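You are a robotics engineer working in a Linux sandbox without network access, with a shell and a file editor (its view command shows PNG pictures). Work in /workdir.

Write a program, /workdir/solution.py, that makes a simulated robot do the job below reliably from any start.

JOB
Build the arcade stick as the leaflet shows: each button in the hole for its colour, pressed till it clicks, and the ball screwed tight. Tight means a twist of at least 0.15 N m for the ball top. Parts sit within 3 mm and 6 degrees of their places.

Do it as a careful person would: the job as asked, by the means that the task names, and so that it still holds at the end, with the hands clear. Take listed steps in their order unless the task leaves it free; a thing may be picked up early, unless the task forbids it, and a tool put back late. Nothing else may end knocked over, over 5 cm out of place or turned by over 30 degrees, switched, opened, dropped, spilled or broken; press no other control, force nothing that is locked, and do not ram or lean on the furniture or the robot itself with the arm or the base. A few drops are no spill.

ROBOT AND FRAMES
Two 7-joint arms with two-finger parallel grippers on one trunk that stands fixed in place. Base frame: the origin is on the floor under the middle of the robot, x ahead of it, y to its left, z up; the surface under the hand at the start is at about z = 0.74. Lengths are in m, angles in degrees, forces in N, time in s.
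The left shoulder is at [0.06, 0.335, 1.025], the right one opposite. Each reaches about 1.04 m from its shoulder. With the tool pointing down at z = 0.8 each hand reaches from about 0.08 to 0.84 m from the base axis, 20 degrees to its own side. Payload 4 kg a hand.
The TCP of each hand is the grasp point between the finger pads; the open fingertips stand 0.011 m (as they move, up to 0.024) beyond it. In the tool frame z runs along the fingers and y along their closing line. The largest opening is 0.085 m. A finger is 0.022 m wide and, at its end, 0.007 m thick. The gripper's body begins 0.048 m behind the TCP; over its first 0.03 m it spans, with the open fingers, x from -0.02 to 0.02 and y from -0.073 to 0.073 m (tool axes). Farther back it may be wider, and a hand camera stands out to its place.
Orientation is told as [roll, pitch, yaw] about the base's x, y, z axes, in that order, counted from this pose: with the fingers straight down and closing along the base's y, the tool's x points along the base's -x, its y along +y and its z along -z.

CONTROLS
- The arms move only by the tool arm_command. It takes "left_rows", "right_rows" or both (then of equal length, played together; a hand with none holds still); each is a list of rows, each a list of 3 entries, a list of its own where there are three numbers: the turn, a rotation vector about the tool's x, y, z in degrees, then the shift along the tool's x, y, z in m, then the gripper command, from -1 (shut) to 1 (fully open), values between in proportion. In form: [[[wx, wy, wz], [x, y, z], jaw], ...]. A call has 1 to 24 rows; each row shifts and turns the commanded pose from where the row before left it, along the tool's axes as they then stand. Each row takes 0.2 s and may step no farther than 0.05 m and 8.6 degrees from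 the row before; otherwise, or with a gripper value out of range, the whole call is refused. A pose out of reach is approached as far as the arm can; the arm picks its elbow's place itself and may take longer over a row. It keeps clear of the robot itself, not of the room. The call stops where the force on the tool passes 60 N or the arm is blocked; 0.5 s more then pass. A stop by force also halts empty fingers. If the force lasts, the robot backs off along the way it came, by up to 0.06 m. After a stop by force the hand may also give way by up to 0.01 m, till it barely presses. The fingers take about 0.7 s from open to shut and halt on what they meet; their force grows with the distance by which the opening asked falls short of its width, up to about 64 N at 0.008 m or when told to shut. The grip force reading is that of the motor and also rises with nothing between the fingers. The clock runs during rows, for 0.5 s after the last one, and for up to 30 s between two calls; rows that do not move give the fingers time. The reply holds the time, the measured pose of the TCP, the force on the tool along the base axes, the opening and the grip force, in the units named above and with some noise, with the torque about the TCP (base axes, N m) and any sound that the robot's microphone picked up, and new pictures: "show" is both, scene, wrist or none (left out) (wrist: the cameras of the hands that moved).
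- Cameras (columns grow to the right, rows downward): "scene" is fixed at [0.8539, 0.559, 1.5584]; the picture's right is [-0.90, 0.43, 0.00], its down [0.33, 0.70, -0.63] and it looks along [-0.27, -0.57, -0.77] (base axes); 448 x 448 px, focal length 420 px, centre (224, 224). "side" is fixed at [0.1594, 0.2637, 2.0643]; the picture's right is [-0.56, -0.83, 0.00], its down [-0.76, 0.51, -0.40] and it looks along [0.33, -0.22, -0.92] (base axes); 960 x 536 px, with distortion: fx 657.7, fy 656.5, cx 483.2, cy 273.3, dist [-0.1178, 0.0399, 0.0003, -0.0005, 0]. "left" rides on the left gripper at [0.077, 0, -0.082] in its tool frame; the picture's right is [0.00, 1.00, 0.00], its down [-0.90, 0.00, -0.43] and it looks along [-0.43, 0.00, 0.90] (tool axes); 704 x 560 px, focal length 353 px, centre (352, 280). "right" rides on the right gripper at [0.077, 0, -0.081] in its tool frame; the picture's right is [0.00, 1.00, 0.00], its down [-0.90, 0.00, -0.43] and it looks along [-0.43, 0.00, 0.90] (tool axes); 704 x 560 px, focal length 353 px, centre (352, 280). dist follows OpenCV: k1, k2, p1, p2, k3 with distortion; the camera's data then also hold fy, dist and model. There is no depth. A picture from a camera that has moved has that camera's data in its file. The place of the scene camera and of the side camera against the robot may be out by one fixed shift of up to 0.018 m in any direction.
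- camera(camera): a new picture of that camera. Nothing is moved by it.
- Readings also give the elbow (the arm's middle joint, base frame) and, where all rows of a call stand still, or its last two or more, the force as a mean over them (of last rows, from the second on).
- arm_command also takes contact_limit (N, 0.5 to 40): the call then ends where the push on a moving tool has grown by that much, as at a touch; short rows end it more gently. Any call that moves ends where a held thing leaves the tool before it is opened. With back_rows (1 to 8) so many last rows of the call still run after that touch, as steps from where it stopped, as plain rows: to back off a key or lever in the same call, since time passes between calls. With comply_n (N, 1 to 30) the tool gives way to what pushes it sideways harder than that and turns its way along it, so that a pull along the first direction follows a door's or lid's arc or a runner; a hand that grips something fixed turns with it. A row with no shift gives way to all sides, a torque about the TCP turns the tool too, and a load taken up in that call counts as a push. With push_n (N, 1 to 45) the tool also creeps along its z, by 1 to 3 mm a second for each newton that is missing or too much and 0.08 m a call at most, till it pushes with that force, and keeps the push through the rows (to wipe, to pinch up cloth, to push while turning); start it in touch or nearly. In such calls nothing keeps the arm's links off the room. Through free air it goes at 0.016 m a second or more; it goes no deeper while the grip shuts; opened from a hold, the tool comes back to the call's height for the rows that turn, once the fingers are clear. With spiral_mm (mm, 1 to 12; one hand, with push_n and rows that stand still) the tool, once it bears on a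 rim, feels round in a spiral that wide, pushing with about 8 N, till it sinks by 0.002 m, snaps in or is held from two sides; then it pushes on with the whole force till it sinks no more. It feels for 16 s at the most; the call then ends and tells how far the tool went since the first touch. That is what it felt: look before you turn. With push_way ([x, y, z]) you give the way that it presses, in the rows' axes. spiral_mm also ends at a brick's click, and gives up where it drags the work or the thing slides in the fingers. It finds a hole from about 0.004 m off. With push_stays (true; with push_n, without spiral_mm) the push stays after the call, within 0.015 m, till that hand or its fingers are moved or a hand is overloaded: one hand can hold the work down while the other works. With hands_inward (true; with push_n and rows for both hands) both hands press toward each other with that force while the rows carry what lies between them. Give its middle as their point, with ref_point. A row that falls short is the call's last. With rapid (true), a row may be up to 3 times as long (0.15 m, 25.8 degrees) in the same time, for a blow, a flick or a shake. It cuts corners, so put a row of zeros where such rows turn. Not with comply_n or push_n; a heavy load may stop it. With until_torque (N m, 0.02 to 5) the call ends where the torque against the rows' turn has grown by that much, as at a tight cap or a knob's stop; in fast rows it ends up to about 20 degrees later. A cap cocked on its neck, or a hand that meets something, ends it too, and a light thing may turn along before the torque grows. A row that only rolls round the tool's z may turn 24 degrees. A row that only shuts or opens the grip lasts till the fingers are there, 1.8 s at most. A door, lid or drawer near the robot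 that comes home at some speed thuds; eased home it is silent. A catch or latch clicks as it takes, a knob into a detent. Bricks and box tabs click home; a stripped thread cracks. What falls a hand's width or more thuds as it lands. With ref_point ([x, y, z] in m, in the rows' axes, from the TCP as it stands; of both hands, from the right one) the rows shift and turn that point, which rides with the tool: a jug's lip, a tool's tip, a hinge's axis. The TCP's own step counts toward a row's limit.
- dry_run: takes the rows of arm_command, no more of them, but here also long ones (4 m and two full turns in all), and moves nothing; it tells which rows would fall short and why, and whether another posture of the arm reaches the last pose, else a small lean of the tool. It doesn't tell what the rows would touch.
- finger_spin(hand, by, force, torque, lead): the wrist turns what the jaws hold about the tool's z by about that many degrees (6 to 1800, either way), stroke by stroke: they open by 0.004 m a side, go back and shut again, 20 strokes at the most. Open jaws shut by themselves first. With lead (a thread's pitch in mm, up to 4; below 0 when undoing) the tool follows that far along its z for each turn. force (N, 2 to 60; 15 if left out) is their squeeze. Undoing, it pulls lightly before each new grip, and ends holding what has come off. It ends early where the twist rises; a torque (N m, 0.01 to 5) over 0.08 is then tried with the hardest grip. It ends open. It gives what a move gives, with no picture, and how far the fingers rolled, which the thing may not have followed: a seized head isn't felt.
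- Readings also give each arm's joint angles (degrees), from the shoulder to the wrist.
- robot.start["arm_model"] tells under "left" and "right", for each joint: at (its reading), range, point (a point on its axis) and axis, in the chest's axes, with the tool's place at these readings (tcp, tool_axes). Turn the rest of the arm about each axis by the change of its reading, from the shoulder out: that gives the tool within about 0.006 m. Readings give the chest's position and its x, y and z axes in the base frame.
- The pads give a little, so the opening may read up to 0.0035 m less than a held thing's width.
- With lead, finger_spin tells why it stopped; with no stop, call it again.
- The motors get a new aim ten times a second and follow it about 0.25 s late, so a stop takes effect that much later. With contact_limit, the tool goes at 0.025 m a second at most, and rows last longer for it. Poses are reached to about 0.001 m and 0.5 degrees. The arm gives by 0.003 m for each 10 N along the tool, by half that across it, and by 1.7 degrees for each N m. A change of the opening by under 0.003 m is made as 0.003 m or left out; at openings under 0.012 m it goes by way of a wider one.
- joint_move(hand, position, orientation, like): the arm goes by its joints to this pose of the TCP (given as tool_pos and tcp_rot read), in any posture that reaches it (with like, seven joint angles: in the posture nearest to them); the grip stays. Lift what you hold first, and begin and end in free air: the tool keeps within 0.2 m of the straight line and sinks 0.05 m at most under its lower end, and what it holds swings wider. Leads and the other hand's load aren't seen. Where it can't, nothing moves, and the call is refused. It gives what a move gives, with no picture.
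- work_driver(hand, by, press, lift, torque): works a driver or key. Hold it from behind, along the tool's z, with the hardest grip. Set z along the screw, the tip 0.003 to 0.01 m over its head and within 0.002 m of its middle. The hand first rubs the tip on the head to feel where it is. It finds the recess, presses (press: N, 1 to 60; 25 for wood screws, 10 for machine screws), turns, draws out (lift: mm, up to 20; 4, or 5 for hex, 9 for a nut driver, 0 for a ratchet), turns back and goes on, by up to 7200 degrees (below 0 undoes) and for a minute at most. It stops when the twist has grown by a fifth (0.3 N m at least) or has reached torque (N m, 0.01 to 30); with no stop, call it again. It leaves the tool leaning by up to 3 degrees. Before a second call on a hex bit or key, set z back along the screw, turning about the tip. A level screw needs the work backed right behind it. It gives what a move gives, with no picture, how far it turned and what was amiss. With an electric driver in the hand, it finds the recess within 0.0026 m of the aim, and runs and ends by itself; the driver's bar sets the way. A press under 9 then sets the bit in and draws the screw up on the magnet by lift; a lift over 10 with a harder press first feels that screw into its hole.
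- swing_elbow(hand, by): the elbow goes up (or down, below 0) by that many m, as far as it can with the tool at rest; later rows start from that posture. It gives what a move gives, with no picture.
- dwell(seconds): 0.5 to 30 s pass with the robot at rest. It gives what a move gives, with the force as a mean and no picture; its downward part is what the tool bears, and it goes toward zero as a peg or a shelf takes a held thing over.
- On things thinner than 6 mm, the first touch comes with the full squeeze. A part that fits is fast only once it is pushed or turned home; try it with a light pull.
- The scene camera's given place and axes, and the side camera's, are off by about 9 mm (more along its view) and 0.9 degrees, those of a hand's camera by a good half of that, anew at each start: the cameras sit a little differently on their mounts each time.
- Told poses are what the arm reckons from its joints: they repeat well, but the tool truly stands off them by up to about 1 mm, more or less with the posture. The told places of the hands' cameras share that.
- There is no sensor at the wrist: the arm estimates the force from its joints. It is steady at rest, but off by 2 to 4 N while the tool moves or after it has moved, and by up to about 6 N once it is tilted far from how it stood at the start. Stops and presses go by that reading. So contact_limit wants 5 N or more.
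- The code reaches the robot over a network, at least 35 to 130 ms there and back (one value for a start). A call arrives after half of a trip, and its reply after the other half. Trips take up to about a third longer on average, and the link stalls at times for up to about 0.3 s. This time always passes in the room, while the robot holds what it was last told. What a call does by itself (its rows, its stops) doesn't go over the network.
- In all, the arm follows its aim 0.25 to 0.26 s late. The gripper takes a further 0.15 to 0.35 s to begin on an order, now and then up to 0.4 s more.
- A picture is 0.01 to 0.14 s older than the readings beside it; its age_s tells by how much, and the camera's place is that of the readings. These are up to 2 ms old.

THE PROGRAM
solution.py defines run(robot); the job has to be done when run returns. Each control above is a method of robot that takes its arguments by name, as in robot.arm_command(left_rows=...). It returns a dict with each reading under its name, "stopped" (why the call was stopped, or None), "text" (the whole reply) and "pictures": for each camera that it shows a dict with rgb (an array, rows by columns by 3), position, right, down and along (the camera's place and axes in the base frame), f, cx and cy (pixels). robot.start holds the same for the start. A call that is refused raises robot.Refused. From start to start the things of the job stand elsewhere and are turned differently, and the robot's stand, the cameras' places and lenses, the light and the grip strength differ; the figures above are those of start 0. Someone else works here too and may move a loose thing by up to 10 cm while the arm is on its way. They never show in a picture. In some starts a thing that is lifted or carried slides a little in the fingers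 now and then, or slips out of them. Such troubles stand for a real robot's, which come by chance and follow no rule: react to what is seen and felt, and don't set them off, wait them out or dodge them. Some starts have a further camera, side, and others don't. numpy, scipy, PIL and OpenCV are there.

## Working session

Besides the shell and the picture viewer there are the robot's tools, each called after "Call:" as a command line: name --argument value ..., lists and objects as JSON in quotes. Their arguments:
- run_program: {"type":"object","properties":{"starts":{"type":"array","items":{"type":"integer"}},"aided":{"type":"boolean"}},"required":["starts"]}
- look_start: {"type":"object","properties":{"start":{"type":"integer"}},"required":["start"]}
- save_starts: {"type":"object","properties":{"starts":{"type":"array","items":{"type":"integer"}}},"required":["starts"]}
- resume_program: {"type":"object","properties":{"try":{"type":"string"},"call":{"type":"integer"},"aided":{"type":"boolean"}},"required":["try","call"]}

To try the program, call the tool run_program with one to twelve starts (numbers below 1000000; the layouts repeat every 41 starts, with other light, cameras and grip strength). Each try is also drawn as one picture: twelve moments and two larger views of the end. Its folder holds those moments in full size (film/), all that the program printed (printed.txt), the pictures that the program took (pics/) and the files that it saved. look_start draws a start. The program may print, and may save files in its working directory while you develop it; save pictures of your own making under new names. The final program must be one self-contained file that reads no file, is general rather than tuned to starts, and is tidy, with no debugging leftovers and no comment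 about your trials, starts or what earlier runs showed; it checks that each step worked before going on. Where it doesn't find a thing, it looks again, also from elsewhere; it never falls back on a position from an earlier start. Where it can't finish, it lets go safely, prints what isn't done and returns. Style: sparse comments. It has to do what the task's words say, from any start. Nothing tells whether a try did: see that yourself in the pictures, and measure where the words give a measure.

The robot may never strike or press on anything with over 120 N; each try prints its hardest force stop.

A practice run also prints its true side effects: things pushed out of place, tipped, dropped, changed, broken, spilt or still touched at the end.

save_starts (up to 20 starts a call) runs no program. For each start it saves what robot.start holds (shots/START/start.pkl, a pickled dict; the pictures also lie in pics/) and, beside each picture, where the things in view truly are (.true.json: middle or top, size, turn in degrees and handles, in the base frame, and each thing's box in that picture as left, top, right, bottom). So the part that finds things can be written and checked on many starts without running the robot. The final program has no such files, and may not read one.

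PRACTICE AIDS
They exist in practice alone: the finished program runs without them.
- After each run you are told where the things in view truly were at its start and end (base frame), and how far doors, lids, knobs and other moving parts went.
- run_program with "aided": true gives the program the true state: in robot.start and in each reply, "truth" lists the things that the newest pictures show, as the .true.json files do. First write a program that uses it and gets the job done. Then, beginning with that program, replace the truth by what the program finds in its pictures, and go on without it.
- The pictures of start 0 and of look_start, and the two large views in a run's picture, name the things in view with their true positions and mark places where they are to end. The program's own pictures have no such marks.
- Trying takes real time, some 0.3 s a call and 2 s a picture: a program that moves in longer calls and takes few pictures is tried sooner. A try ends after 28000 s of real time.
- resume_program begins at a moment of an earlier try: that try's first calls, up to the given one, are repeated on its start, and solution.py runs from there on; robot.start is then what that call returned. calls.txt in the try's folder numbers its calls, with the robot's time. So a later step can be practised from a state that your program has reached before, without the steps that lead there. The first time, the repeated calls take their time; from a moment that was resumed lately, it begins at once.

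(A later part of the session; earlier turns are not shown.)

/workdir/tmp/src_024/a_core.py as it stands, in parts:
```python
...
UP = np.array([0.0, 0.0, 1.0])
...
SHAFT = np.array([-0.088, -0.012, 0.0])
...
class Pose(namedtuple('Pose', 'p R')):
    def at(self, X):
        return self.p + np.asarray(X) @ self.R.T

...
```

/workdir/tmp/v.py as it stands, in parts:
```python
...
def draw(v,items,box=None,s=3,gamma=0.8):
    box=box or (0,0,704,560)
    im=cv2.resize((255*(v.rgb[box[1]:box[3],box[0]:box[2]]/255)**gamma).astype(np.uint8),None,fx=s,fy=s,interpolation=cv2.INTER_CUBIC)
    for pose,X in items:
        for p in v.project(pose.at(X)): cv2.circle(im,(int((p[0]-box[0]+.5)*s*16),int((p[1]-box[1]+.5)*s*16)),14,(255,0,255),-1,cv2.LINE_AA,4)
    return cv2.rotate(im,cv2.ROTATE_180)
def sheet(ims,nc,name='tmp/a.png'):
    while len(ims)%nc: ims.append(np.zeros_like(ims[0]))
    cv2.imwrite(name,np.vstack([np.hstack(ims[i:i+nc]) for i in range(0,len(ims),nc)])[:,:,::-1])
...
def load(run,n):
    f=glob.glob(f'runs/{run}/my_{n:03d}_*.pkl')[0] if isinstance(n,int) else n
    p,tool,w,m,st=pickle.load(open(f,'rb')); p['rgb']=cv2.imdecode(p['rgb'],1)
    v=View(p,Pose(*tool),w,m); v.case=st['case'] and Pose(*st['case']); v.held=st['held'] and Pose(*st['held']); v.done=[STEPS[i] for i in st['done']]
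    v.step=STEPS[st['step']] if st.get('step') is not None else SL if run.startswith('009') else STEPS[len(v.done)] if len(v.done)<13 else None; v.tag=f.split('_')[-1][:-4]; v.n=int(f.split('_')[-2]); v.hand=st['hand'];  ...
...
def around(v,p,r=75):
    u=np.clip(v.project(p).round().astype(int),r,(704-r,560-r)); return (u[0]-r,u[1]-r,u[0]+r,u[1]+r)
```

Call:
run_program --starts '[34,35,36,37,38,39,69,43,52,53,67,70]'

```text
start 34: the program ran to its end; ended at 840 s after 617 calls; force stops 0; side effects: none; picture: runs/025_start34/film.png
truly, at the start (base frame, m): arcade stick middle [0.665, 0.014, 0.785], turned -99.0 degrees; shaft sleeve middle [0.695, 0.355, 0.757], turned 90.0 degrees; dust washer middle [0.695, 0.295, 0.757], turned 90.0 degrees; arcade button middle [0.685, -0.35, 0.758], turned -116.0 degrees; arcade button middle [0.629, -0.24, 0.758], turned 93.0 degrees; arcade button middle [0.75, -0.353, 0.758], turned 129.0 degrees; arcade button middle [0.6, -0.29, 0.758], turned 90.0 degrees; arcade button middle [0.6, -0.355, 0.758], turned 90.0 degrees; arcade button middle [0.665, -0.29, 0.758], turned 90.0 degrees; arcade button middle [0.687, -0.219, 0.758], turned -82.0 degrees; arcade button middle [0.746, -0.257, 0.758], turned -159.0 degrees; small arcade button middle [0.615, 0.358, 0.758], turned 90.0 degrees; small arcade button middle [0.73, 0.222, 0.758], turned -89.0 degrees; ball top middle [0.62, 0.243, 0.761], turned 156.0 degrees; bottom letter boxes door middle [0.597, -0.606, 1.07], turned to 0.0 degrees (shut 0.0, open 105.0); network plug middle [0.616, -0.438, 0.746], turned 90.0 degrees
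truly, at the end (base frame, m): arcade stick middle [0.665, 0.014, 0.785], turned -98.0 degrees; shaft sleeve middle [0.667, 0.103, 0.808], turned 63.0 degrees; dust washer middle [0.666, 0.103, 0.796], turned 72.0 degrees; arcade button middle [0.636, -0.043, 0.791], turned -150.0 degrees; arcade button middle [0.679, -0.017, 0.791], turned 67.0 degrees; arcade button middle [0.674, -0.053, 0.791], turned 87.0 degrees; arcade button middle [0.662, -0.088, 0.791], turned 33.0 degrees; arcade button middle [0.632, 0.027, 0.791], turned 126.0 degrees; arcade button middle [0.641, -0.008, 0.791], turned 87.0 degrees; arcade button middle [0.67, 0.017, 0.791], turned -67.0 degrees; arcade button middle [0.624, -0.078, 0.791], turned 154.0 degrees; small arcade button middle [0.756, 0.12, 0.791], turned 68.0 degrees; small arcade button middle [0.75, 0.08, 0.791], turned -99.0 degrees; ball top middle [0.666, 0.103, 0.838], turned 125.0 degrees; bottom letter boxes door middle [0.597, -0.606, 1.07], turned to 0.0 degrees (shut 0.0, open 105.0); network plug middle [0.616, -0.438, 0.746], turned 90.0 degrees
truly, parts that move: bottom letter boxes door turns from 0 (shut) to 105 (open) degrees: 0 at the start, 0 to 0 on the way, 0 at the end
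The yellow button in hole 2: it is no longer where it was.

start 35: the program ran to its end; ended at 867 s after 637 calls; force stops 0; side effects: none; picture: runs/025_start35/film.png
truly, at the start (base frame, m): arcade stick middle [0.703, 0.061, 0.785], turned -87.0 degrees; shaft sleeve middle [0.738, 0.405, 0.757], turned 92.0 degrees; dust washer middle [0.74, 0.345, 0.757], turned 92.0 degrees; arcade button middle [0.715, -0.305, 0.758], turned 90.0 degrees; arcade button middle [0.65, -0.175, 0.758], turned 90.0 degrees; arcade button middle [0.78, -0.175, 0.758], turned 90.0 degrees; arcade button middle [0.65, -0.24, 0.758], turned 90.0 degrees; arcade button middle [0.794, -0.321, 0.758], turned -113.0 degrees; arcade button middle [0.715, -0.24, 0.758], turned 90.0 degrees; arcade button middle [0.715, -0.175, 0.758], turned 90.0 degrees; arcade button middle [0.646, -0.327, 0.758], turned -28.0 degrees; small arcade button middle [0.658, 0.405, 0.758], turned 92.0 degrees; small arcade button middle [0.66, 0.349, 0.758], turned 92.0 degrees; ball top middle [0.66, 0.263, 0.761], turned 142.0 degrees; bottom letter boxes door middle [0.647, -0.556, 1.07], turned to 0.0 degrees (shut 0.0, open 105.0); network plug middle [0.666, -0.388, 0.746], turned 90.0 degrees
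truly, at the end (base frame, m): arcade stick middle [0.703, 0.062, 0.785], turned -87.0 degrees; shaft sleeve middle [0.687, 0.149, 0.808], turned 64.0 degrees; dust washer middle [0.686, 0.148, 0.796], turned 75.0 degrees; arcade button middle [0.686, -0.001, 0.791], turned 60.0 degrees; arcade button middle [0.682, -0.037, 0.791], turned 49.0 degrees; arcade button middle [0.668, 0.067, 0.791], turned 112.0 degrees; arcade button middle [0.721, -0.039, 0.791], turned 54.0 degrees; arcade button middle [0.725, -0.002, 0.791], turned -135.0 degrees; arcade button middle [0.684, 0.035, 0.791], turned 90.0 degrees; arcade button middle [0.707, 0.066, 0.791], turned 109.0 degrees; arcade button middle [0.723, 0.034, 0.791], turned -25.0 degrees; small arcade button middle [0.77, 0.184, 0.791], turned 72.0 degrees; small arcade button middle [0.772, 0.144, 0.791], turned 77.0 degrees; ball top middle [0.686, 0.149, 0.838], turned 96.0 degrees; bottom letter boxes door middle [0.647, -0.556, 1.07], turned to 0.0 degrees (shut 0.0, open 105.0); network plug middle [0.666, -0.388, 0.746], turned 90.0 degrees
truly, parts that move: bottom letter boxes door turns from 0 (shut) to 105 (open) degrees: 0 at the start, 0 to 0 on the way, 0 at the end

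start 36: the program ran to its end; ended at 783 s after 609 calls; force stops 0; side effects: none; picture: runs/025_start36/film.png
truly, at the start (base frame, m): arcade stick middle [0.546, 0.071, 0.785], turned -98.0 degrees; shaft sleeve middle [0.651, 0.408, 0.757], turned 88.0 degrees; dust washer middle [0.65, 0.348, 0.757], turned 88.0 degrees; arcade button middle [0.615, -0.305, 0.758], turned 90.0 degrees; arcade button middle [0.55, -0.175, 0.758], turned 90.0 degrees; arcade button middle [0.694, -0.195, 0.758], turned -136.0 degrees; arcade button middle [0.55, -0.24, 0.758], turned 90.0 degrees; arcade button middle [0.55, -0.305, 0.758], turned 90.0 degrees; arcade button middle [0.615, -0.24, 0.758], turned 90.0 degrees; arcade button middle [0.615, -0.175, 0.758], turned 90.0 degrees; arcade button middle [0.691, -0.322, 0.758], turned -139.0 degrees; small arcade button middle [0.571, 0.413, 0.758], turned 88.0 degrees; small arcade button middle [0.57, 0.357, 0.758], turned 88.0 degrees; ball top middle [0.588, 0.294, 0.76], turned 88.0 degrees; bottom letter boxes door middle [0.547, -0.556, 1.07], turned to 0.0 degrees (shut 0.0, open 105.0); button tray middle [0.615, -0.24, 0.744], turned -90.0 degrees
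truly, at the end (base frame, m): arcade stick middle [0.546, 0.071, 0.785], turned -98.0 degrees; shaft sleeve middle [0.547, 0.16, 0.808], turned 70.0 degrees; dust washer middle [0.547, 0.159, 0.796], turned 68.0 degrees; arcade button middle [0.55, 0.075, 0.791], turned 127.0 degrees; arcade button middle [0.559, 0.04, 0.791], turned 54.0 degrees; arcade button middle [0.512, 0.084, 0.791], turned -105.0 degrees; arcade button middle [0.521, 0.05, 0.791], turned 79.0 degrees; arcade button middle [0.554, 0.004, 0.791], turned 43.0 degrees; arcade button middle [0.543, -0.03, 0.791], turned 27.0 degrees; arcade button middle [0.516, 0.014, 0.791], turned 43.0 degrees; arcade button middle [0.505, -0.021, 0.791], turned -179.0 degrees; small arcade button middle [0.636, 0.178, 0.791], turned 64.0 degrees; small arcade button middle [0.63, 0.138, 0.791], turned 68.0 degrees; ball top middle [0.546, 0.16, 0.838], turned 47.0 degrees; bottom letter boxes door middle [0.547, -0.556, 1.07], turned to 0.0 degrees (shut 0.0, open 105.0); network plug middle [0.566, -0.388, 0.746], turned 90.0 degrees
truly, parts that move: bottom letter boxes door turns from 0 (shut) to 105 (open) degrees: 0 at the start, 0 to 0 on the way, 0 at the end

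start 37: the program ran to its end; ended at 821 s after 648 calls; force stops 0; side effects: none; picture: runs/025_start37/film.png
truly, at the start (base frame, m): arcade stick middle [0.679, 0.059, 0.785], turned -97.0 degrees; shaft sleeve middle [0.691, 0.411, 0.757], turned 92.0 degrees; dust washer middle [0.694, 0.351, 0.757], turned 92.0 degrees; arcade button middle [0.665, -0.305, 0.758], turned 90.0 degrees; arcade button middle [0.6, -0.175, 0.758], turned 90.0 degrees; arcade button middle [0.73, -0.3, 0.758], turned -144.0 degrees; arcade button middle [0.684, -0.192, 0.758], turned 94.0 degrees; arcade button middle [0.6, -0.305, 0.758], turned 90.0 degrees; arcade button middle [0.621, -0.245, 0.758], turned -172.0 degrees; arcade button middle [0.741, -0.192, 0.758], turned 93.0 degrees; arcade button middle [0.73, -0.24, 0.758], turned 90.0 degrees; small arcade button middle [0.611, 0.411, 0.758], turned 92.0 degrees; small arcade button middle [0.62, 0.326, 0.758], turned 44.0 degrees; ball top middle [0.685, 0.276, 0.76], turned -169.0 degrees; lever parts tray middle [0.653, 0.354, 0.75], turned -88.0 degrees; bottom letter boxes door middle [0.597, -0.556, 1.07], turned to 0.0 degrees (shut 0.0, open 105.0)
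truly, at the end (base frame, m): arcade stick middle [0.679, 0.06, 0.785], turned -97.0 degrees; shaft sleeve middle [0.678, 0.148, 0.808], turned 64.0 degrees; dust washer middle [0.678, 0.147, 0.796], turned 74.0 degrees; arcade button middle [0.683, 0.063, 0.791], turned 120.0 degrees; arcade button middle [0.693, 0.029, 0.791], turned 65.0 degrees; arcade button middle [0.645, 0.072, 0.791], turned -111.0 degrees; arcade button middle [0.655, 0.037, 0.791], turned 82.0 degrees; arcade button middle [0.688, -0.007, 0.791], turned 55.0 degrees; arcade button middle [0.678, -0.042, 0.791], turned 124.0 degrees; arcade button middle [0.65, 0.002, 0.791], turned 90.0 degrees; arcade button middle [0.64, -0.033, 0.791], turned 38.0 degrees; small arcade button middle [0.767, 0.167, 0.791], turned 70.0 degrees; small arcade button middle [0.762, 0.128, 0.791], turned 14.0 degrees; ball top middle [0.678, 0.148, 0.838], turned 148.0 degrees; bottom letter boxes door middle [0.597, -0.556, 1.07], turned to 0.0 degrees (shut 0.0, open 105.0); network plug middle [0.616, -0.388, 0.746], turned 90.0 degrees
truly, parts that move: bottom letter boxes door turns from 0 (shut) to 105 (open) degrees: 0 at the start, 0 to 0 on the way, 0 at the end
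The orange small button in hole 10: it is no longer where it was.

start 38: the program ran to its end; ended at 837 s after 701 calls; force stops 0; side effects: none; picture: runs/025_start38/film.png
truly, at the start (base frame, m): arcade stick middle [0.646, 0.097, 0.785], turned 6.0 degrees; shaft sleeve middle [0.695, 0.455, 0.757], turned 90.0 degrees; dust washer middle [0.695, 0.395, 0.757], turned 90.0 degrees; arcade button middle [0.681, -0.276, 0.758], turned 74.0 degrees; arcade button middle [0.6, -0.125, 0.758], turned 90.0 degrees; arcade button middle [0.752, -0.113, 0.758], turned -142.0 degrees; arcade button middle [0.6, -0.19, 0.758], turned 90.0 degrees; arcade button middle [0.61, -0.239, 0.758], turned -9.0 degrees; arcade button middle [0.665, -0.19, 0.758], turned 90.0 degrees; arcade button middle [0.665, -0.125, 0.758], turned 90.0 degrees; arcade button middle [0.742, -0.247, 0.758], turned 10.0 degrees; small arcade button middle [0.615, 0.458, 0.758], turned 90.0 degrees; small arcade button middle [0.626, 0.406, 0.758], turned 172.0 degrees; ball top middle [0.635, 0.34, 0.76], turned 90.0 degrees; lever parts tray middle [0.655, 0.4, 0.75], turned -90.0 degrees; bottom letter boxes door middle [0.597, -0.506, 1.07], turned to 0.0 degrees (shut 0.0, open 105.0)
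truly, at the end (base frame, m): arcade stick middle [0.646, 0.097, 0.785], turned 6.0 degrees; shaft sleeve middle [0.56, 0.075, 0.808], turned 54.0 degrees; dust washer middle [0.714, 0.419, 0.745], turned 93.0 degrees; arcade button middle [0.709, 0.082, 0.791], turned 90.0 degrees; arcade button middle [0.745, 0.08, 0.791], turned 93.0 degrees; arcade button middle [0.709, 0.122, 0.791], turned -122.0 degrees; arcade button middle [0.673, 0.079, 0.791], turned 102.0 degrees; arcade button middle [0.642, 0.061, 0.791], turned 14.0 degrees; arcade button middle [0.745, 0.12, 0.791], turned 112.0 degrees; arcade button middle [0.641, 0.1, 0.791], turned 108.0 degrees; arcade button middle [0.673, 0.118, 0.791], turned 42.0 degrees; small arcade button middle [0.521, 0.158, 0.791], turned 54.0 degrees; small arcade button middle [0.56, 0.162, 0.791], turned 146.0 degrees; ball top middle [0.625, 0.339, 0.76], turned 90.0 degrees; bottom letter boxes door middle [0.597, -0.506, 1.07], turned to 0.0 degrees (shut 0.0, open 105.0); network plug middle [0.616, -0.338, 0.746], turned 90.0 degrees
truly, parts that move: bottom letter boxes door turns from 0 (shut) to 105 (open) degrees: 0 at the start, 0 to 0 on the way, 0 at the end
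The black dust washer: it did not go in.
The black dust washer: the fingers met something.
The black dust washer: it is not between the fingers.
The black dust washer: it is not between the fingers.
The black dust washer: the fingers met something.
The black dust washer: it was not found within reach.
The black dust washer: it was not found within reach.
Not done: the black dust washer.
Not done: the red ball top.

start 39: the program ran to its end; ended at 813 s after 614 calls; force stops 0; side effects: none; picture: runs/025_start39/film.png
truly, at the start (base frame, m): arcade stick middle [0.616, 0.047, 0.785], turned 166.0 degrees; shaft sleeve middle [0.706, 0.406, 0.757], turned 89.0 degrees; dust washer middle [0.704, 0.346, 0.757], turned 89.0 degrees; arcade button middle [0.665, -0.305, 0.758], turned 90.0 degrees; arcade button middle [0.6, -0.175, 0.758], turned 90.0 degrees; arcade button middle [0.738, -0.262, 0.758], turned -40.0 degrees; arcade button middle [0.6, -0.24, 0.758], turned 90.0 degrees; arcade button middle [0.6, -0.305, 0.758], turned 90.0 degrees; arcade button middle [0.665, -0.24, 0.758], turned 90.0 degrees; arcade button middle [0.732, -0.155, 0.758], turned 164.0 degrees; arcade button middle [0.741, -0.327, 0.758], turned 71.0 degrees; small arcade button middle [0.626, 0.411, 0.758], turned 89.0 degrees; small arcade button middle [0.658, 0.277, 0.758], turned 10.0 degrees; ball top middle [0.717, 0.278, 0.76], turned 66.0 degrees; bottom letter boxes door middle [0.597, -0.556, 1.07], turned to 0.0 degrees (shut 0.0, open 105.0); button tray middle [0.665, -0.24, 0.744], turned -90.0 degrees
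truly, at the end (base frame, m): arcade stick middle [0.616, 0.047, 0.785], turned 166.0 degrees; shaft sleeve middle [0.705, 0.037, 0.808], turned 62.0 degrees; dust washer middle [0.705, 0.037, 0.796], turned 68.0 degrees; arcade button middle [0.562, 0.082, 0.791], turned 128.0 degrees; arcade button middle [0.529, 0.097, 0.791], turned 116.0 degrees; arcade button middle [0.632, 0.079, 0.791], turned -11.0 degrees; arcade button middle [0.597, 0.074, 0.791], turned 81.0 degrees; arcade button middle [0.548, 0.046, 0.791], turned 116.0 degrees; arcade button middle [0.515, 0.061, 0.791], turned 113.0 degrees; arcade button middle [0.619, 0.042, 0.791], turned -178.0 degrees; arcade button middle [0.583, 0.037, 0.791], turned 106.0 degrees; small arcade button middle [0.712, -0.054, 0.791], turned 54.0 degrees; small arcade button middle [0.673, -0.044, 0.791], turned -18.0 degrees; ball top middle [0.704, 0.037, 0.838], turned 12.0 degrees; bottom letter boxes door middle [0.597, -0.556, 1.07], turned to 0.0 degrees (shut 0.0, open 105.0); network plug middle [0.616, -0.388, 0.746], turned 90.0 degrees
truly, parts that move: bottom letter boxes door turns from 0 (shut) to 105 (open) degrees: 0 at the start, 0 to 0 on the way, 0 at the end

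start 69: the program ran to its end; ended at 791 s after 619 calls; force stops 0; side effects: none; picture: runs/025_start69/film.png
truly, at the start (base frame, m): arcade stick middle [0.675, 0.068, 0.785], turned -88.0 degrees; shaft sleeve middle [0.745, 0.405, 0.757], turned 90.0 degrees; dust washer middle [0.745, 0.345, 0.757], turned 90.0 degrees; arcade button middle [0.748, -0.316, 0.758], turned -27.0 degrees; arcade button middle [0.659, -0.159, 0.758], turned -139.0 degrees; arcade button middle [0.78, -0.175, 0.758], turned 90.0 degrees; arcade button middle [0.65, -0.24, 0.758], turned 90.0 degrees; arcade button middle [0.653, -0.314, 0.758], turned -91.0 degrees; arcade button middle [0.715, -0.24, 0.758], turned 90.0 degrees; arcade button middle [0.715, -0.175, 0.758], turned 90.0 degrees; arcade button middle [0.774, -0.262, 0.758], turned 77.0 degrees; small arcade button middle [0.665, 0.408, 0.758], turned 90.0 degrees; small arcade button middle [0.682, 0.322, 0.758], turned 163.0 degrees; ball top middle [0.741, 0.268, 0.76], turned -115.0 degrees; bottom letter boxes door middle [0.647, -0.556, 1.07], turned to 0.0 degrees (shut 0.0, open 105.0); network plug middle [0.666, -0.388, 0.746], turned 90.0 degrees
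truly, at the end (base frame, m): arcade stick middle [0.675, 0.068, 0.785], turned -88.0 degrees; shaft sleeve middle [0.66, 0.155, 0.808], turned 79.0 degrees; dust washer middle [0.66, 0.154, 0.796], turned 74.0 degrees; arcade button middle [0.679, 0.072, 0.791], turned 4.0 degrees; arcade button middle [0.652, -0.03, 0.791], turned 174.0 degrees; arcade button middle [0.64, 0.074, 0.791], turned 114.0 degrees; arcade button middle [0.691, -0.033, 0.791], turned 42.0 degrees; arcade button middle [0.696, 0.003, 0.791], turned -115.0 degrees; arcade button middle [0.655, 0.042, 0.791], turned 88.0 degrees; arcade button middle [0.657, 0.006, 0.791], turned 57.0 degrees; arcade button middle [0.694, 0.039, 0.791], turned 72.0 degrees; small arcade button middle [0.744, 0.189, 0.791], turned 71.0 degrees; small arcade button middle [0.746, 0.149, 0.791], turned 149.0 degrees; ball top middle [0.659, 0.155, 0.838], turned -177.0 degrees; bottom letter boxes door middle [0.647, -0.556, 1.07], turned to 0.0 degrees (shut 0.0, open 105.0); network plug middle [0.666, -0.388, 0.746], turned 90.0 degrees
truly, parts that move: bottom letter boxes door turns from 0 (shut) to 105 (open) degrees: 0 at the start, 0 to 0 on the way, 0 at the end

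start 43: the program ran to its end; ended at 807 s after 627 calls; force stops 0; side effects: none; picture: runs/025_start43/film.png
truly, at the start (base frame, m): arcade stick middle [0.747, -0.005, 0.785], turned -90.0 degrees; shaft sleeve middle [0.745, 0.355, 0.757], turned 90.0 degrees; dust washer middle [0.745, 0.295, 0.757], turned 90.0 degrees; arcade button middle [0.776, -0.354, 0.758], turned 38.0 degrees; arcade button middle [0.65, -0.225, 0.758], turned 90.0 degrees; arcade button middle [0.77, -0.206, 0.758], turned -166.0 degrees; arcade button middle [0.65, -0.29, 0.758], turned 90.0 degrees; arcade button middle [0.65, -0.355, 0.758], turned 90.0 degrees; arcade button middle [0.715, -0.29, 0.758], turned 90.0 degrees; arcade button middle [0.707, -0.215, 0.758], turned 11.0 degrees; arcade button middle [0.793, -0.269, 0.758], turned 108.0 degrees; small arcade button middle [0.665, 0.358, 0.758], turned 90.0 degrees; small arcade button middle [0.696, 0.29, 0.758], turned -167.0 degrees; ball top middle [0.661, 0.216, 0.761], turned 111.0 degrees; bottom letter boxes door middle [0.647, -0.606, 1.07], turned to 0.0 degrees (shut 0.0, open 105.0); network plug middle [0.666, -0.438, 0.746], turned 90.0 degrees
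truly, at the end (base frame, m): arcade stick middle [0.747, -0.005, 0.785], turned -90.0 degrees; shaft sleeve middle [0.736, 0.084, 0.808], turned 70.0 degrees; dust washer middle [0.736, 0.084, 0.796], turned 71.0 degrees; arcade button middle [0.751, -0.001, 0.791], turned 67.0 degrees; arcade button middle [0.72, -0.102, 0.791], turned 44.0 degrees; arcade button middle [0.712, 0.003, 0.791], turned -147.0 degrees; arcade button middle [0.759, -0.106, 0.791], turned 53.0 degrees; arcade button middle [0.765, -0.07, 0.791], turned 75.0 degrees; arcade button middle [0.726, -0.03, 0.791], turned 90.0 degrees; arcade button middle [0.726, -0.066, 0.791], turned -28.0 degrees; arcade button middle [0.765, -0.034, 0.791], turned 103.0 degrees; small arcade button middle [0.821, 0.113, 0.791], turned 68.0 degrees; small arcade button middle [0.821, 0.073, 0.791], turned 174.0 degrees; ball top middle [0.735, 0.083, 0.838], turned 75.0 degrees; bottom letter boxes door middle [0.647, -0.606, 1.07], turned to 0.0 degrees (shut 0.0, open 105.0); network plug middle [0.666, -0.438, 0.746], turned 90.0 degrees
truly, parts that move: bottom letter boxes door turns from 0 (shut) to 105 (open) degrees: 0 at the start, 0 to 0 on the way, 0 at the end

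start 52: the program ran to its end; ended at 861 s after 673 calls; force stops 0; side effects: none; picture: runs/025_start52/film.png
truly, at the start (base frame, m): arcade stick middle [0.718, 0.061, 0.785], turned 99.0 degrees; shaft sleeve middle [0.695, 0.405, 0.757], turned 90.0 degrees; dust washer middle [0.695, 0.345, 0.757], turned 90.0 degrees; arcade button middle [0.659, -0.314, 0.758], turned 180.0 degrees; arcade button middle [0.603, -0.155, 0.758], turned 26.0 degrees; arcade button middle [0.719, -0.232, 0.758], turned 165.0 degrees; arcade button middle [0.608, -0.223, 0.758], turned -51.0 degrees; arcade button middle [0.6, -0.305, 0.758], turned 90.0 degrees; arcade button middle [0.665, -0.24, 0.758], turned 90.0 degrees; arcade button middle [0.665, -0.175, 0.758], turned 90.0 degrees; arcade button middle [0.721, -0.308, 0.758], turned 52.0 degrees; small arcade button middle [0.615, 0.408, 0.758], turned 90.0 degrees; small arcade button middle [0.615, 0.352, 0.758], turned 90.0 degrees; ball top middle [0.7, 0.282, 0.76], turned -123.0 degrees; bottom letter boxes door middle [0.597, -0.556, 1.07], turned to 0.0 degrees (shut 0.0, open 105.0); lever parts tray middle [0.655, 0.35, 0.75], turned -90.0 degrees
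truly, at the end (base frame, m): arcade stick middle [0.718, 0.061, 0.785], turned 99.0 degrees; shaft sleeve middle [0.744, -0.024, 0.808], turned 59.0 degrees; dust washer middle [0.745, -0.024, 0.796], turned 64.0 degrees; arcade button middle [0.715, 0.056, 0.791], turned -152.0 degrees; arcade button middle [0.696, 0.087, 0.791], turned 20.0 degrees; arcade button middle [0.754, 0.059, 0.791], turned -177.0 degrees; arcade button middle [0.69, 0.159, 0.791], turned -26.0 degrees; arcade button middle [0.69, 0.122, 0.791], turned 82.0 degrees; arcade button middle [0.735, 0.089, 0.791], turned 103.0 degrees; arcade button middle [0.729, 0.125, 0.791], turned 82.0 degrees; arcade button middle [0.729, 0.161, 0.791], turned 85.0 degrees; small arcade button middle [0.664, -0.067, 0.791], turned 50.0 degrees; small arcade button middle [0.657, -0.028, 0.791], turned 55.0 degrees; ball top middle [0.744, -0.024, 0.838], turned -173.0 degrees; bottom letter boxes door middle [0.597, -0.556, 1.07], turned to 0.0 degrees (shut 0.0, open 105.0); network plug middle [0.616, -0.388, 0.746], turned 90.0 degrees
truly, parts that move: bottom letter boxes door turns from 0 (shut) to 105 (open) degrees: 0 at the start, 0 to 0 on the way, 0 at the end

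start 53: the program ran to its end; ended at 811 s after 632 calls; force stops 0; side effects: none; picture: runs/025_start53/film.png
truly, at the start (base frame, m): arcade stick middle [0.763, 0.122, 0.785], turned -95.0 degrees; shaft sleeve middle [0.745, 0.455, 0.757], turned 90.0 degrees; dust washer middle [0.745, 0.395, 0.757], turned 90.0 degrees; arcade button middle [0.715, -0.255, 0.758], turned 90.0 degrees; arcade button middle [0.668, -0.127, 0.758], turned 88.0 degrees; arcade button middle [0.767, -0.246, 0.758], turned -36.0 degrees; arcade button middle [0.65, -0.19, 0.758], turned 90.0 degrees; arcade button middle [0.65, -0.255, 0.758], turned 90.0 degrees; arcade button middle [0.715, -0.19, 0.758], turned 90.0 degrees; arcade button middle [0.715, -0.125, 0.758], turned 90.0 degrees; arcade button middle [0.802, -0.134, 0.758], turned -20.0 degrees; small arcade button middle [0.665, 0.458, 0.758], turned 90.0 degrees; small arcade button middle [0.665, 0.402, 0.758], turned 90.0 degrees; ball top middle [0.663, 0.319, 0.76], turned -31.0 degrees; bottom letter boxes door middle [0.647, -0.506, 1.07], turned to 0.0 degrees (shut 0.0, open 105.0); lever parts tray middle [0.705, 0.4, 0.75], turned -90.0 degrees
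truly, at the end (base frame, m): arcade stick middle [0.762, 0.122, 0.785], turned -95.0 degrees; shaft sleeve middle [0.758, 0.211, 0.808], turned 81.0 degrees; dust washer middle [0.758, 0.21, 0.796], turned 76.0 degrees; arcade button middle [0.767, 0.126, 0.791], turned 113.0 degrees; arcade button middle [0.778, 0.092, 0.791], turned 74.0 degrees; arcade button middle [0.728, 0.133, 0.791], turned -9.0 degrees; arcade button middle [0.766, 0.02, 0.791], turned 105.0 degrees; arcade button middle [0.775, 0.056, 0.791], turned 109.0 degrees; arcade button middle [0.739, 0.099, 0.791], turned 80.0 degrees; arcade button middle [0.736, 0.063, 0.791], turned 102.0 degrees; arcade button middle [0.727, 0.028, 0.791], turned -5.0 degrees; small arcade button middle [0.846, 0.233, 0.791], turned 73.0 degrees; small arcade button middle [0.843, 0.193, 0.791], turned 73.0 degrees; ball top middle [0.758, 0.211, 0.838], turned -92.0 degrees; bottom letter boxes door middle [0.647, -0.506, 1.07], turned to 0.0 degrees (shut 0.0, open 105.0); network plug middle [0.666, -0.338, 0.746], turned 90.0 degrees
truly, parts that move: bottom letter boxes door turns from 0 (shut) to 105 (open) degrees: 0 at the start, 0 to 0 on the way, 0 at the end

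start 67: the program ran to its end; ended at 299 s after 221 calls; force stops 0; side effects: none; picture: runs/025_start67/film.png
truly, at the start (base frame, m): arcade stick middle [0.759, 0.005, 0.785], turned -80.0 degrees; shaft sleeve middle [0.745, 0.355, 0.757], turned 90.0 degrees; dust washer middle [0.745, 0.295, 0.757], turned 90.0 degrees; arcade button middle [0.745, -0.358, 0.758], turned -23.0 degrees; arcade button middle [0.65, -0.225, 0.758], turned 90.0 degrees; arcade button middle [0.801, -0.218, 0.758], turned -58.0 degrees; arcade button middle [0.65, -0.29, 0.758], turned 90.0 degrees; arcade button middle [0.65, -0.355, 0.758], turned 90.0 degrees; arcade button middle [0.715, -0.29, 0.758], turned 90.0 degrees; arcade button middle [0.715, -0.225, 0.758], turned 90.0 degrees; arcade button middle [0.78, -0.29, 0.758], turned 90.0 degrees; small arcade button middle [0.665, 0.358, 0.758], turned 90.0 degrees; small arcade button middle [0.714, 0.229, 0.758], turned 102.0 degrees; ball top middle [0.662, 0.243, 0.76], turned -88.0 degrees; lever parts tray middle [0.705, 0.3, 0.75], turned -90.0 degrees; button tray middle [0.715, -0.29, 0.744], turned -90.0 degrees
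truly, at the end (base frame, m): arcade stick middle [0.759, 0.005, 0.785], turned -80.0 degrees; shaft sleeve middle [0.745, 0.355, 0.757], turned 90.0 degrees; dust washer middle [0.745, 0.295, 0.757], turned 90.0 degrees; arcade button middle [0.745, -0.358, 0.758], turned -23.0 degrees; arcade button middle [0.65, -0.225, 0.758], turned 90.0 degrees; arcade button middle [0.801, -0.218, 0.758], turned -58.0 degrees; arcade button middle [0.65, -0.29, 0.758], turned 90.0 degrees; arcade button middle [0.65, -0.355, 0.758], turned 90.0 degrees; arcade button middle [0.715, -0.29, 0.758], turned 90.0 degrees; arcade button middle [0.715, -0.225, 0.758], turned 90.0 degrees; arcade button middle [0.78, -0.29, 0.758], turned 90.0 degrees; small arcade button middle [0.687, 0.411, 0.755], turned 135.0 degrees; small arcade button middle [0.714, 0.229, 0.758], turned 102.0 degrees; ball top middle [0.662, 0.243, 0.76], turned -88.0 degrees; bottom letter boxes door middle [0.647, -0.606, 1.07], turned to 0.0 degrees (shut 0.0, open 105.0); network plug middle [0.666, -0.438, 0.746], turned 90.0 degrees
truly, parts that move: bottom letter boxes door turns from 0 (shut) to 105 (open) degrees: 0 at the start, 0 to 0 on the way, 0 at the end
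The white small button in hole 9: the left arm was stopped: stopped in row 4 (left hand): the held thing left the tool; the commanded pose is now the measured one.
The white small button in hole 9: the hand met something.
The white small button in hole 9: it is no longer where it was.
The white small button in hole 9: it was not found within reach.
The white small button in hole 9: the hand met something.
The white small button in hole 9: it was not found within reach.
The white small button in hole 9: it was not found within reach.
Not done: the white small button in hole 9.
Not done: the orange small button in hole 10.
Not done: the blue button in hole 1.
Not done: the yellow button in hole 2.
Not done: the green button in hole 3.
Not done: the red button in hole 4.
Not done: the green button in hole 5.
Not done: the red button in hole 6.
Not done: the blue button in hole 7.
Not done: the yellow button in hole 8.
Not done: the black sleeve.
Not done: the black dust washer.
Not done: the red ball top.

start 70: the program ran to its end; ended at 837 s after 626 calls; force stops 0; side effects: none; picture: runs/025_start70/film.png
truly, at the start (base frame, m): arcade stick middle [0.656, 0.08, 0.785], turned -178.0 degrees; shaft sleeve middle [0.745, 0.405, 0.757], turned 90.0 degrees; dust washer middle [0.745, 0.345, 0.757], turned 90.0 degrees; arcade button middle [0.733, -0.224, 0.758], turned -13.0 degrees; arcade button middle [0.72, -0.294, 0.758], turned -42.0 degrees; arcade button middle [0.793, -0.152, 0.758], turned -151.0 degrees; arcade button middle [0.649, -0.222, 0.758], turned 83.0 degrees; arcade button middle [0.65, -0.305, 0.758], turned 90.0 degrees; arcade button middle [0.791, -0.21, 0.758], turned -162.0 degrees; arcade button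 middle [0.665, -0.15, 0.758], turned -2.0 degrees; arcade button middle [0.794, -0.272, 0.758], turned 0.0 degrees; small arcade button middle [0.665, 0.408, 0.758], turned 90.0 degrees; small arcade button middle [0.665, 0.352, 0.758], turned 90.0 degrees; ball top middle [0.686, 0.269, 0.76], turned 73.0 degrees; lever parts tray middle [0.705, 0.35, 0.75], turned -90.0 degrees; bottom letter boxes door middle [0.647, -0.556, 1.07], turned to 0.0 degrees (shut 0.0, open 105.0)
truly, at the end (base frame, m): arcade stick middle [0.656, 0.08, 0.785], turned -178.0 degrees; shaft sleeve middle [0.744, 0.095, 0.808], turned 61.0 degrees; dust washer middle [0.744, 0.095, 0.796], turned 73.0 degrees; arcade button middle [0.661, 0.076, 0.791], turned 10.0 degrees; arcade button middle [0.628, 0.061, 0.791], turned -12.0 degrees; arcade button middle [0.663, 0.115, 0.791], turned -148.0 degrees; arcade button middle [0.556, 0.064, 0.791], turned 117.0 degrees; arcade button middle [0.592, 0.059, 0.791], turned 124.0 degrees; arcade button middle [0.631, 0.1, 0.791], turned -160.0 degrees; arcade button middle [0.595, 0.098, 0.791], turned 0.0 degrees; arcade button middle [0.558, 0.103, 0.791], turned -36.0 degrees; small arcade button middle [0.777, 0.01, 0.791], turned 57.0 degrees; small arcade button middle [0.737, 0.009, 0.791], turned 59.0 degrees; ball top middle [0.744, 0.095, 0.838], turned 16.0 degrees; bottom letter boxes door middle [0.647, -0.556, 1.07], turned to 0.0 degrees (shut 0.0, open 105.0); network plug middle [0.666, -0.388, 0.746], turned 90.0 degrees
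truly, parts that move: bottom letter boxes door turns from 0 (shut) to 105 (open) degrees: 0 at the start, 0 to 0 on the way, 0 at the end
```

```bash
cd /workdir
cp -r src tmp/src_025; awk '/STEP black sleeve/{p=1} p' runs/025_start38/my_log.txt | cut -c1-190 | head -75; echo; cut -c1-190 runs/025_start67/my_log.txt | grep -v '^ look' | head -50
```

```text
STEP black sleeve t 125.80 call 459 look 88
 look 88 survey
  seen dus/bla(0.696,0.393)1.95 bal/red(0.637,0.340)1.53
 look 89 survey
  seen bal/red(0.637,0.340)1.91 sle/bla(0.696,0.454)1.90 dus/bla(0.696,0.394)1.62
  plan 0.20 tilt 0 yaw 30.59 w 12.40 -7.61
 look 90 pre
  hidden 0.00
  near [0.35 0.67 0.00] 1.66
 look 91 pre
  hidden 0.00
  near [0.20 0.06 0.00] 1.49
  both [0.1110 0.5433 0.8256] [0.6961 0.4545 0.7638] 0.68
  grip 12.50 31.80 [1.2, 1.2, -0.9]
 look 92 low
  held [-0.02  0.28 -0.14] [0.01 0.57] 1.31 1.31
  track [ 1.97 -0.06 -0.29] 1.00
 look 93 low
  held [-0.02 -0.04  0.09] [-0.01 -0.00] 1.33 1.33
  track [-0.17 -0.06  0.14] 1.00
  lowered True 2.47 [-0.90  1.50 -1.60]
 look 94 in
  held [-0.01 -0.16  0.25] [-0.03  1.17] 1.14 1.14
  in lowest 2.00 foot 2.92 [-0.90  1.60 -1.70] [-0.17  0.12]
 look 95 placed
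  track [ 0.02 -0.11 -0.14] 1.00
  placed [-0.15 -0.24  0.46] 1.70 1.22 []
STEP black dust washer t 572.10 call 492 look 96
 look 96 survey
  seen dus/bla(0.696,0.394)1.96 bal/red(0.637,0.340)1.52
  plan 0.20 tilt 0 yaw 25.27 w 37.70 -7.51
 look 97 pre
  hidden 0.00
  near [ 0.21  0.65 -0.00] 1.90
 look 98 pre
  hidden 0.00
  near [ 0.52  0.23 -0.00] 1.84
  both [0.1687 0.6380 0.7003] [0.6958 0.3942 0.7577] 0.85
  grip 37.10 27.70 [-0.4, 1.6, -1.2]
 look 99 low
  held [0.0596 0.4046 0.8988] [0.01 1.90] 1.57 1.57
  track [0.11 0.13 0.30] 1.00
 look 100 low
  held [ 0.03  0.45 -0.55] [-0.01 -0.10] 1.55 1.55
  track [-0.13  0.19 -0.09] 1.00
  lowered False 22.91 [-1.60  2.10 -1.40]
 look 101 in
  held [ 0.01  0.15 -0.18] [0.01 0.09] 0.43 0.43
  in lowest 5.33 foot 22.83 [-1.40  2.00 -2.40] [ 0.66 -0.40]
 look 102 low
  held [0.04 0.15 0.05] [0.00 1.63] 0.55 0.55
  track [ 0.23  0.06 -0.15] 1.00
  lowered False 22.78 [-0.60  1.70 -0.90]
 look 103 in
  held [-0.03  0.27  4.41] [ 0.01 23.41] 0.42 0.67
  in lowest 5.49 foot 30.49 [-0.40  1.60 -0.90] [0.15 0.28]
 look 104 low
  held [0.00 0.34 0.04] [ 0.02 -0.35] 0.76 0.76
  track [0.01 0.16 0.37] 0.99
  lowered False 27.73 [-2.00  3.00 -1.40]
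 look 105 in
  held [0.17 0.06 1.86] [-0.02 22.33] 0.59 0.84
  in lowest 13.25 foot 32.59 [-0.10  2.40 -1.90] [ 0.83 -0.25]
TROUBLE it did not go in
STEP black dust washer t 637.50 call 552 look 106
 look 106 survey
  seen bal/red(0.630,0.337)1.53 dus/bla(0.711,0.408)1.39
  plan 0.20 tilt 0 yaw 26.41 w 37.70 -7.46
 look 107 pre
  hidden 0.00
  near [ 3.55  4.92 -0.00] 1.27
 look 108 pre
  hidden 0.00
  near [-1.80 -0.29 -0.00] 1.00
  both [  7.35   7.16 -11.83] [0.7185 0.4153 0.7452] 0.95

case [0.7641 0.0050 0.7956] -80.25 1.00
calib [0.7600 0.0053 0.7950] -80.39 0.99 [-0.29  0.35 -2.07] [0.62 0.18 0.21] [-1.59  0.71  0.55] 1.00
STEP white small button in hole 9 t 36.90 call 31 look 10
  seen sle/bla(0.746,0.356)1.92 bal/red(0.664,0.244)1.90 dus/bla(0.746,0.296)1.70 sma/ora(0.717,0.229)1.31 sma/whi(0.666,0.359)1.26
  plan 2.12 tilt 16 yaw 22.27 w 26.80 5.06
  hidden 0.00
  near [ 0.09 -0.03  0.00] 1.51
  hidden 0.00
  near [0.31 0.19 0.01] 1.68
  both [-0.3866 -0.1909  0.9673] [0.6656 0.3588 0.7645] 0.86
  grip 26.70 40.70 [-0.9, 0.5, 1.7]
TROUBLE the left arm was stopped: stopped in row 4 (left hand): the held thing left the tool; the commanded pose is now the measured one
STEP white small button in hole 9 t 56.50 call 45 look 13
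  examined [] 0.50
  fresh [0.6877 0.4140 0.7530] [0.6599 0.3518 0.7530] [0.27 0.00]
  examined [(array([0.69, 0.42, 0.75]), 131, 86)] 1.65
  seen sle/bla(0.746,0.356)1.90 bal/red(0.663,0.243)1.88 dus/bla(0.746,0.296)1.78 sma/ora(0.716,0.230)1.44
  plan 52.83 tilt 0 yaw 85.74 w 26.68 (array([0.37, 0.15, 0.77]), 99, 32)
  hidden 0.00
  near [-0.12  0.06  0.06] 1.67
TROUBLE the hand met something
STEP white small button in hole 9 t 100.90 call 74 look 22
  fresh [0.6870 0.4133 0.7530] [0.6596 0.3514 0.7530] [0.26 0.00]
  fresh [0.6566 0.3573 0.7530] [0.00]
  fresh []
  fresh [0.15]
  seen bal/red(0.664,0.244)1.94 sle/bla(0.746,0.356)1.90 dus/bla(0.746,0.296)1.76 sma/ora(0.717,0.230)1.36
  seen bal/red(0.664,0.244)1.99 dus/bla(0.745,0.296)1.69 sma/ora(0.715,0.230)1.46
  seen bal/red(0.664,0.243)1.91 sle/bla(0.746,0.356)1.91 dus/bla(0.746,0.296)1.79 sma/ora(0.716,0.230)1.48 sma/whi(0.821,0.538)0.88
  plan 2.60 tilt 20 yaw 34.93 w 26.80 5.06
  hidden 0.00
  near [-7.66 -5.65 -0.00] 0.41
TROUBLE it is no longer where it was
STEP white small button in hole 9 t 132.10 call 99 look 30
  fresh [0.6877 0.4133 0.7530] [0.6596 0.3513 0.7530] [0.26 0.13 0.00]
  fresh [0.6574 0.3581 0.7530] [0.00]
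  fresh []
  fresh [0.14]
  seen bal/red(0.664,0.244)1.96 sle/bla(0.746,0.356)1.89 dus/bla(0.746,0.296)1.75 sma/ora(0.717,0.229)1.35
  seen bal/red(0.664,0.244)1.99 dus/bla(0.746,0.296)1.68 sma/ora(0.716,0.230)1.46
  seen sle/bla(0.746,0.356)1.91 bal/red(0.664,0.243)1.91 dus/bla(0.746,0.296)1.73 sma/ora(0.715,0.230)1.47
  seen dus/bla(0.746,0.296)2.00 bal/red(0.663,0.244)1.83 sle/bla(0.746,0.356)1.79 sma/ora(0.716,0.229)1.47
TROUBLE it was not found within reach
STEP white small button in hole 9 t 161.90 call 123 look 38
  examined [(array([0.69, 0.42, 0.75]), 131, 86)] 1.65
  seen sle/bla(0.746,0.356)1.88 dus/bla(0.746,0.296)1.82 bal/red(0.663,0.243)1.65 sma/ora(0.716,0.229)1.52
  plan 79.13 tilt 4 yaw 85.91 w 26.45 (array([0.37, 0.15, 0.77]), 103, 32)
  hidden 0.00
  near [0.09 0.16 0.19] 1.71
TROUBLE the hand met something
```

```bash
cd /workdir; cat tmp/calls.py | head -20; python tmp/calls.py 025_start67 40 47 | cut -c1-260;  python tmp/calls.py 025_start67 70 75 | cut -c1-260; cat > tmp/t30.py <<'E'
exec(open('tmp/v.py').read())
ims=[]
run='025_start38'
for n in (99,100,101,102,103,104,105):
    v=load(run,n); print(run,n,v.tag,v.tool.p,v.width)
    P=v.case.at(SHAFT)+UP*0.025
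    ims.append(draw(v,[],around(v,P,120),4/3))
run='025_start67'
for n in (17,18,21):
    v=load(run,n); print(run,n,v.tag,v.tool.p)
    ims.append(cv2.resize(draw(v,[],around(v,np.array([0.687,0.411,0.755]),240),1),(320,320),interpolation=cv2.INTER_AREA))
sheet(ims,5)
E
python tmp/t30.py
```

```text
import sys,re
run,a,b=sys.argv[1],int(sys.argv[2]),int(sys.argv[3])
for l in open(f'runs/{run}/my_calls.txt'):
    n=int(l.split()[0])
    if a<=n<=b:
        m=re.match(r'(\d+) (\S+) (\w) (\[.*?\]) (\[.*?\]) e (\[.*?\]) F (\[.*?\]) (\[.*?\]) w (\S+) (\S+) (\[.*?\]) (\[.*?\]) (.*)',l)
        g=m.groups(); print(g[0],g[1],g[2],g[3],g[4],'e',g[5],'F',g[6],'w',g[8],g[9],g[10] if len(sys.argv)>4 else '',g[12][:150] if g[12]!='[]' else '')
41 50.6 l [0.6622, 0.3567, 0.8097] [-0.3, -15.9, 22.3] e [ 0.17  0.15 -0.83] F [0.0, 1.4, 1.3] w 0.0343 0.0  
42 52.4 l [0.6622, 0.3566, 0.783] [-0.3, -16.0, 22.3] e [ 0.24  0.08 -0.56] F [-0.4, 0.1, 0.1] w 0.0343 0.1  
43 53.6 l [0.6624, 0.3567, 0.7836] [-0.3, -16.0, 22.3] e [0.44 0.18 0.04] F [-0.9, 0.5, 1.7] w 0.0267 40.7  
44 55.0 l [0.6619, 0.3566, 0.808] [-0.3, -15.9, 22.3] e [-0.04  0.09  0.41] F [0.8, 1.9, -1.9] w 0.0267 41.1  
45 56.5 l [0.662, 0.3565, 0.8829] [-0.4, -16.1, 22.3] e [ 0.07 -0.01 -0.2 ] F [0.5, 1.8, -0.3] w 0.0175 0.1  ['stopped in row 4 (left hand): the held thing left the tool; the commanded pose is now the measured one']
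46 58.0 l [0.6372, 0.3462, 0.8987] [0.1, -0.1, 22.3] e [-0.22 -0.34  0.16] F [-1.6, 1.3, -1.1] w 0.0848 0.0  
47 59.0 l [0.6372, 0.3462, 0.8989] [0.1, -0.1, 22.2] e [-0.22 -0.35  0.36] F [-1.6, 1.3, -1.2] w 0.0848 0.1  
71 96.2 l [0.6901, 0.4143, 0.8839] [0.0, 0.0, 85.9] e [ 0.5  -0.32  0.34] F [0.5, 0.4, 0.3] w 0.0348 0.1  
72 97.2 l [0.6892, 0.4145, 0.8835] [-0.1, -0.2, 85.8] e [-0.4  -0.11 -0.05] F [0.8, 1.7, 0.1] w 0.0348 0.0  
74 100.9 l [0.6901, 0.4144, 0.8377] [0.0, -0.2, 85.8] e [ 0.59 -0.23 36.97] F [-0.8, 0.6, 0.6] w 0.0348 0.6  ["stopped in row 4 (left hand): the force on the tool changed by as much as was asked; the commanded pose now lies on the row's line, as far along as 
75 102.6 l [0.6898, 0.4147, 0.8833] [0.0, -0.2, 85.9] e [ 0.32  0.05 -0.2 ] F [-1.5, -0.2, -1.0] w 0.0848 0.2  
025_start38 99 low [0.56 0.08 0.88] 0.0371
025_start38 100 low [0.55 0.07 0.86] 0.0371
025_start38 101 in [0.56 0.07 0.84] 0.0363
025_start38 102 low [0.55 0.07 0.86] 0.0363
025_start38 103 in [0.56 0.07 0.84] 0.0359
025_start38 104 low [0.55 0.08 0.85] 0.0359
025_start38 105 in [0.56 0.07 0.84] 0.0359
025_start67 17 inspect [0.66 0.4  0.9 ]
025_start67 18 inspect [0.69 0.38 0.9 ]
025_start67 21 pre [0.69 0.42 0.88]
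```

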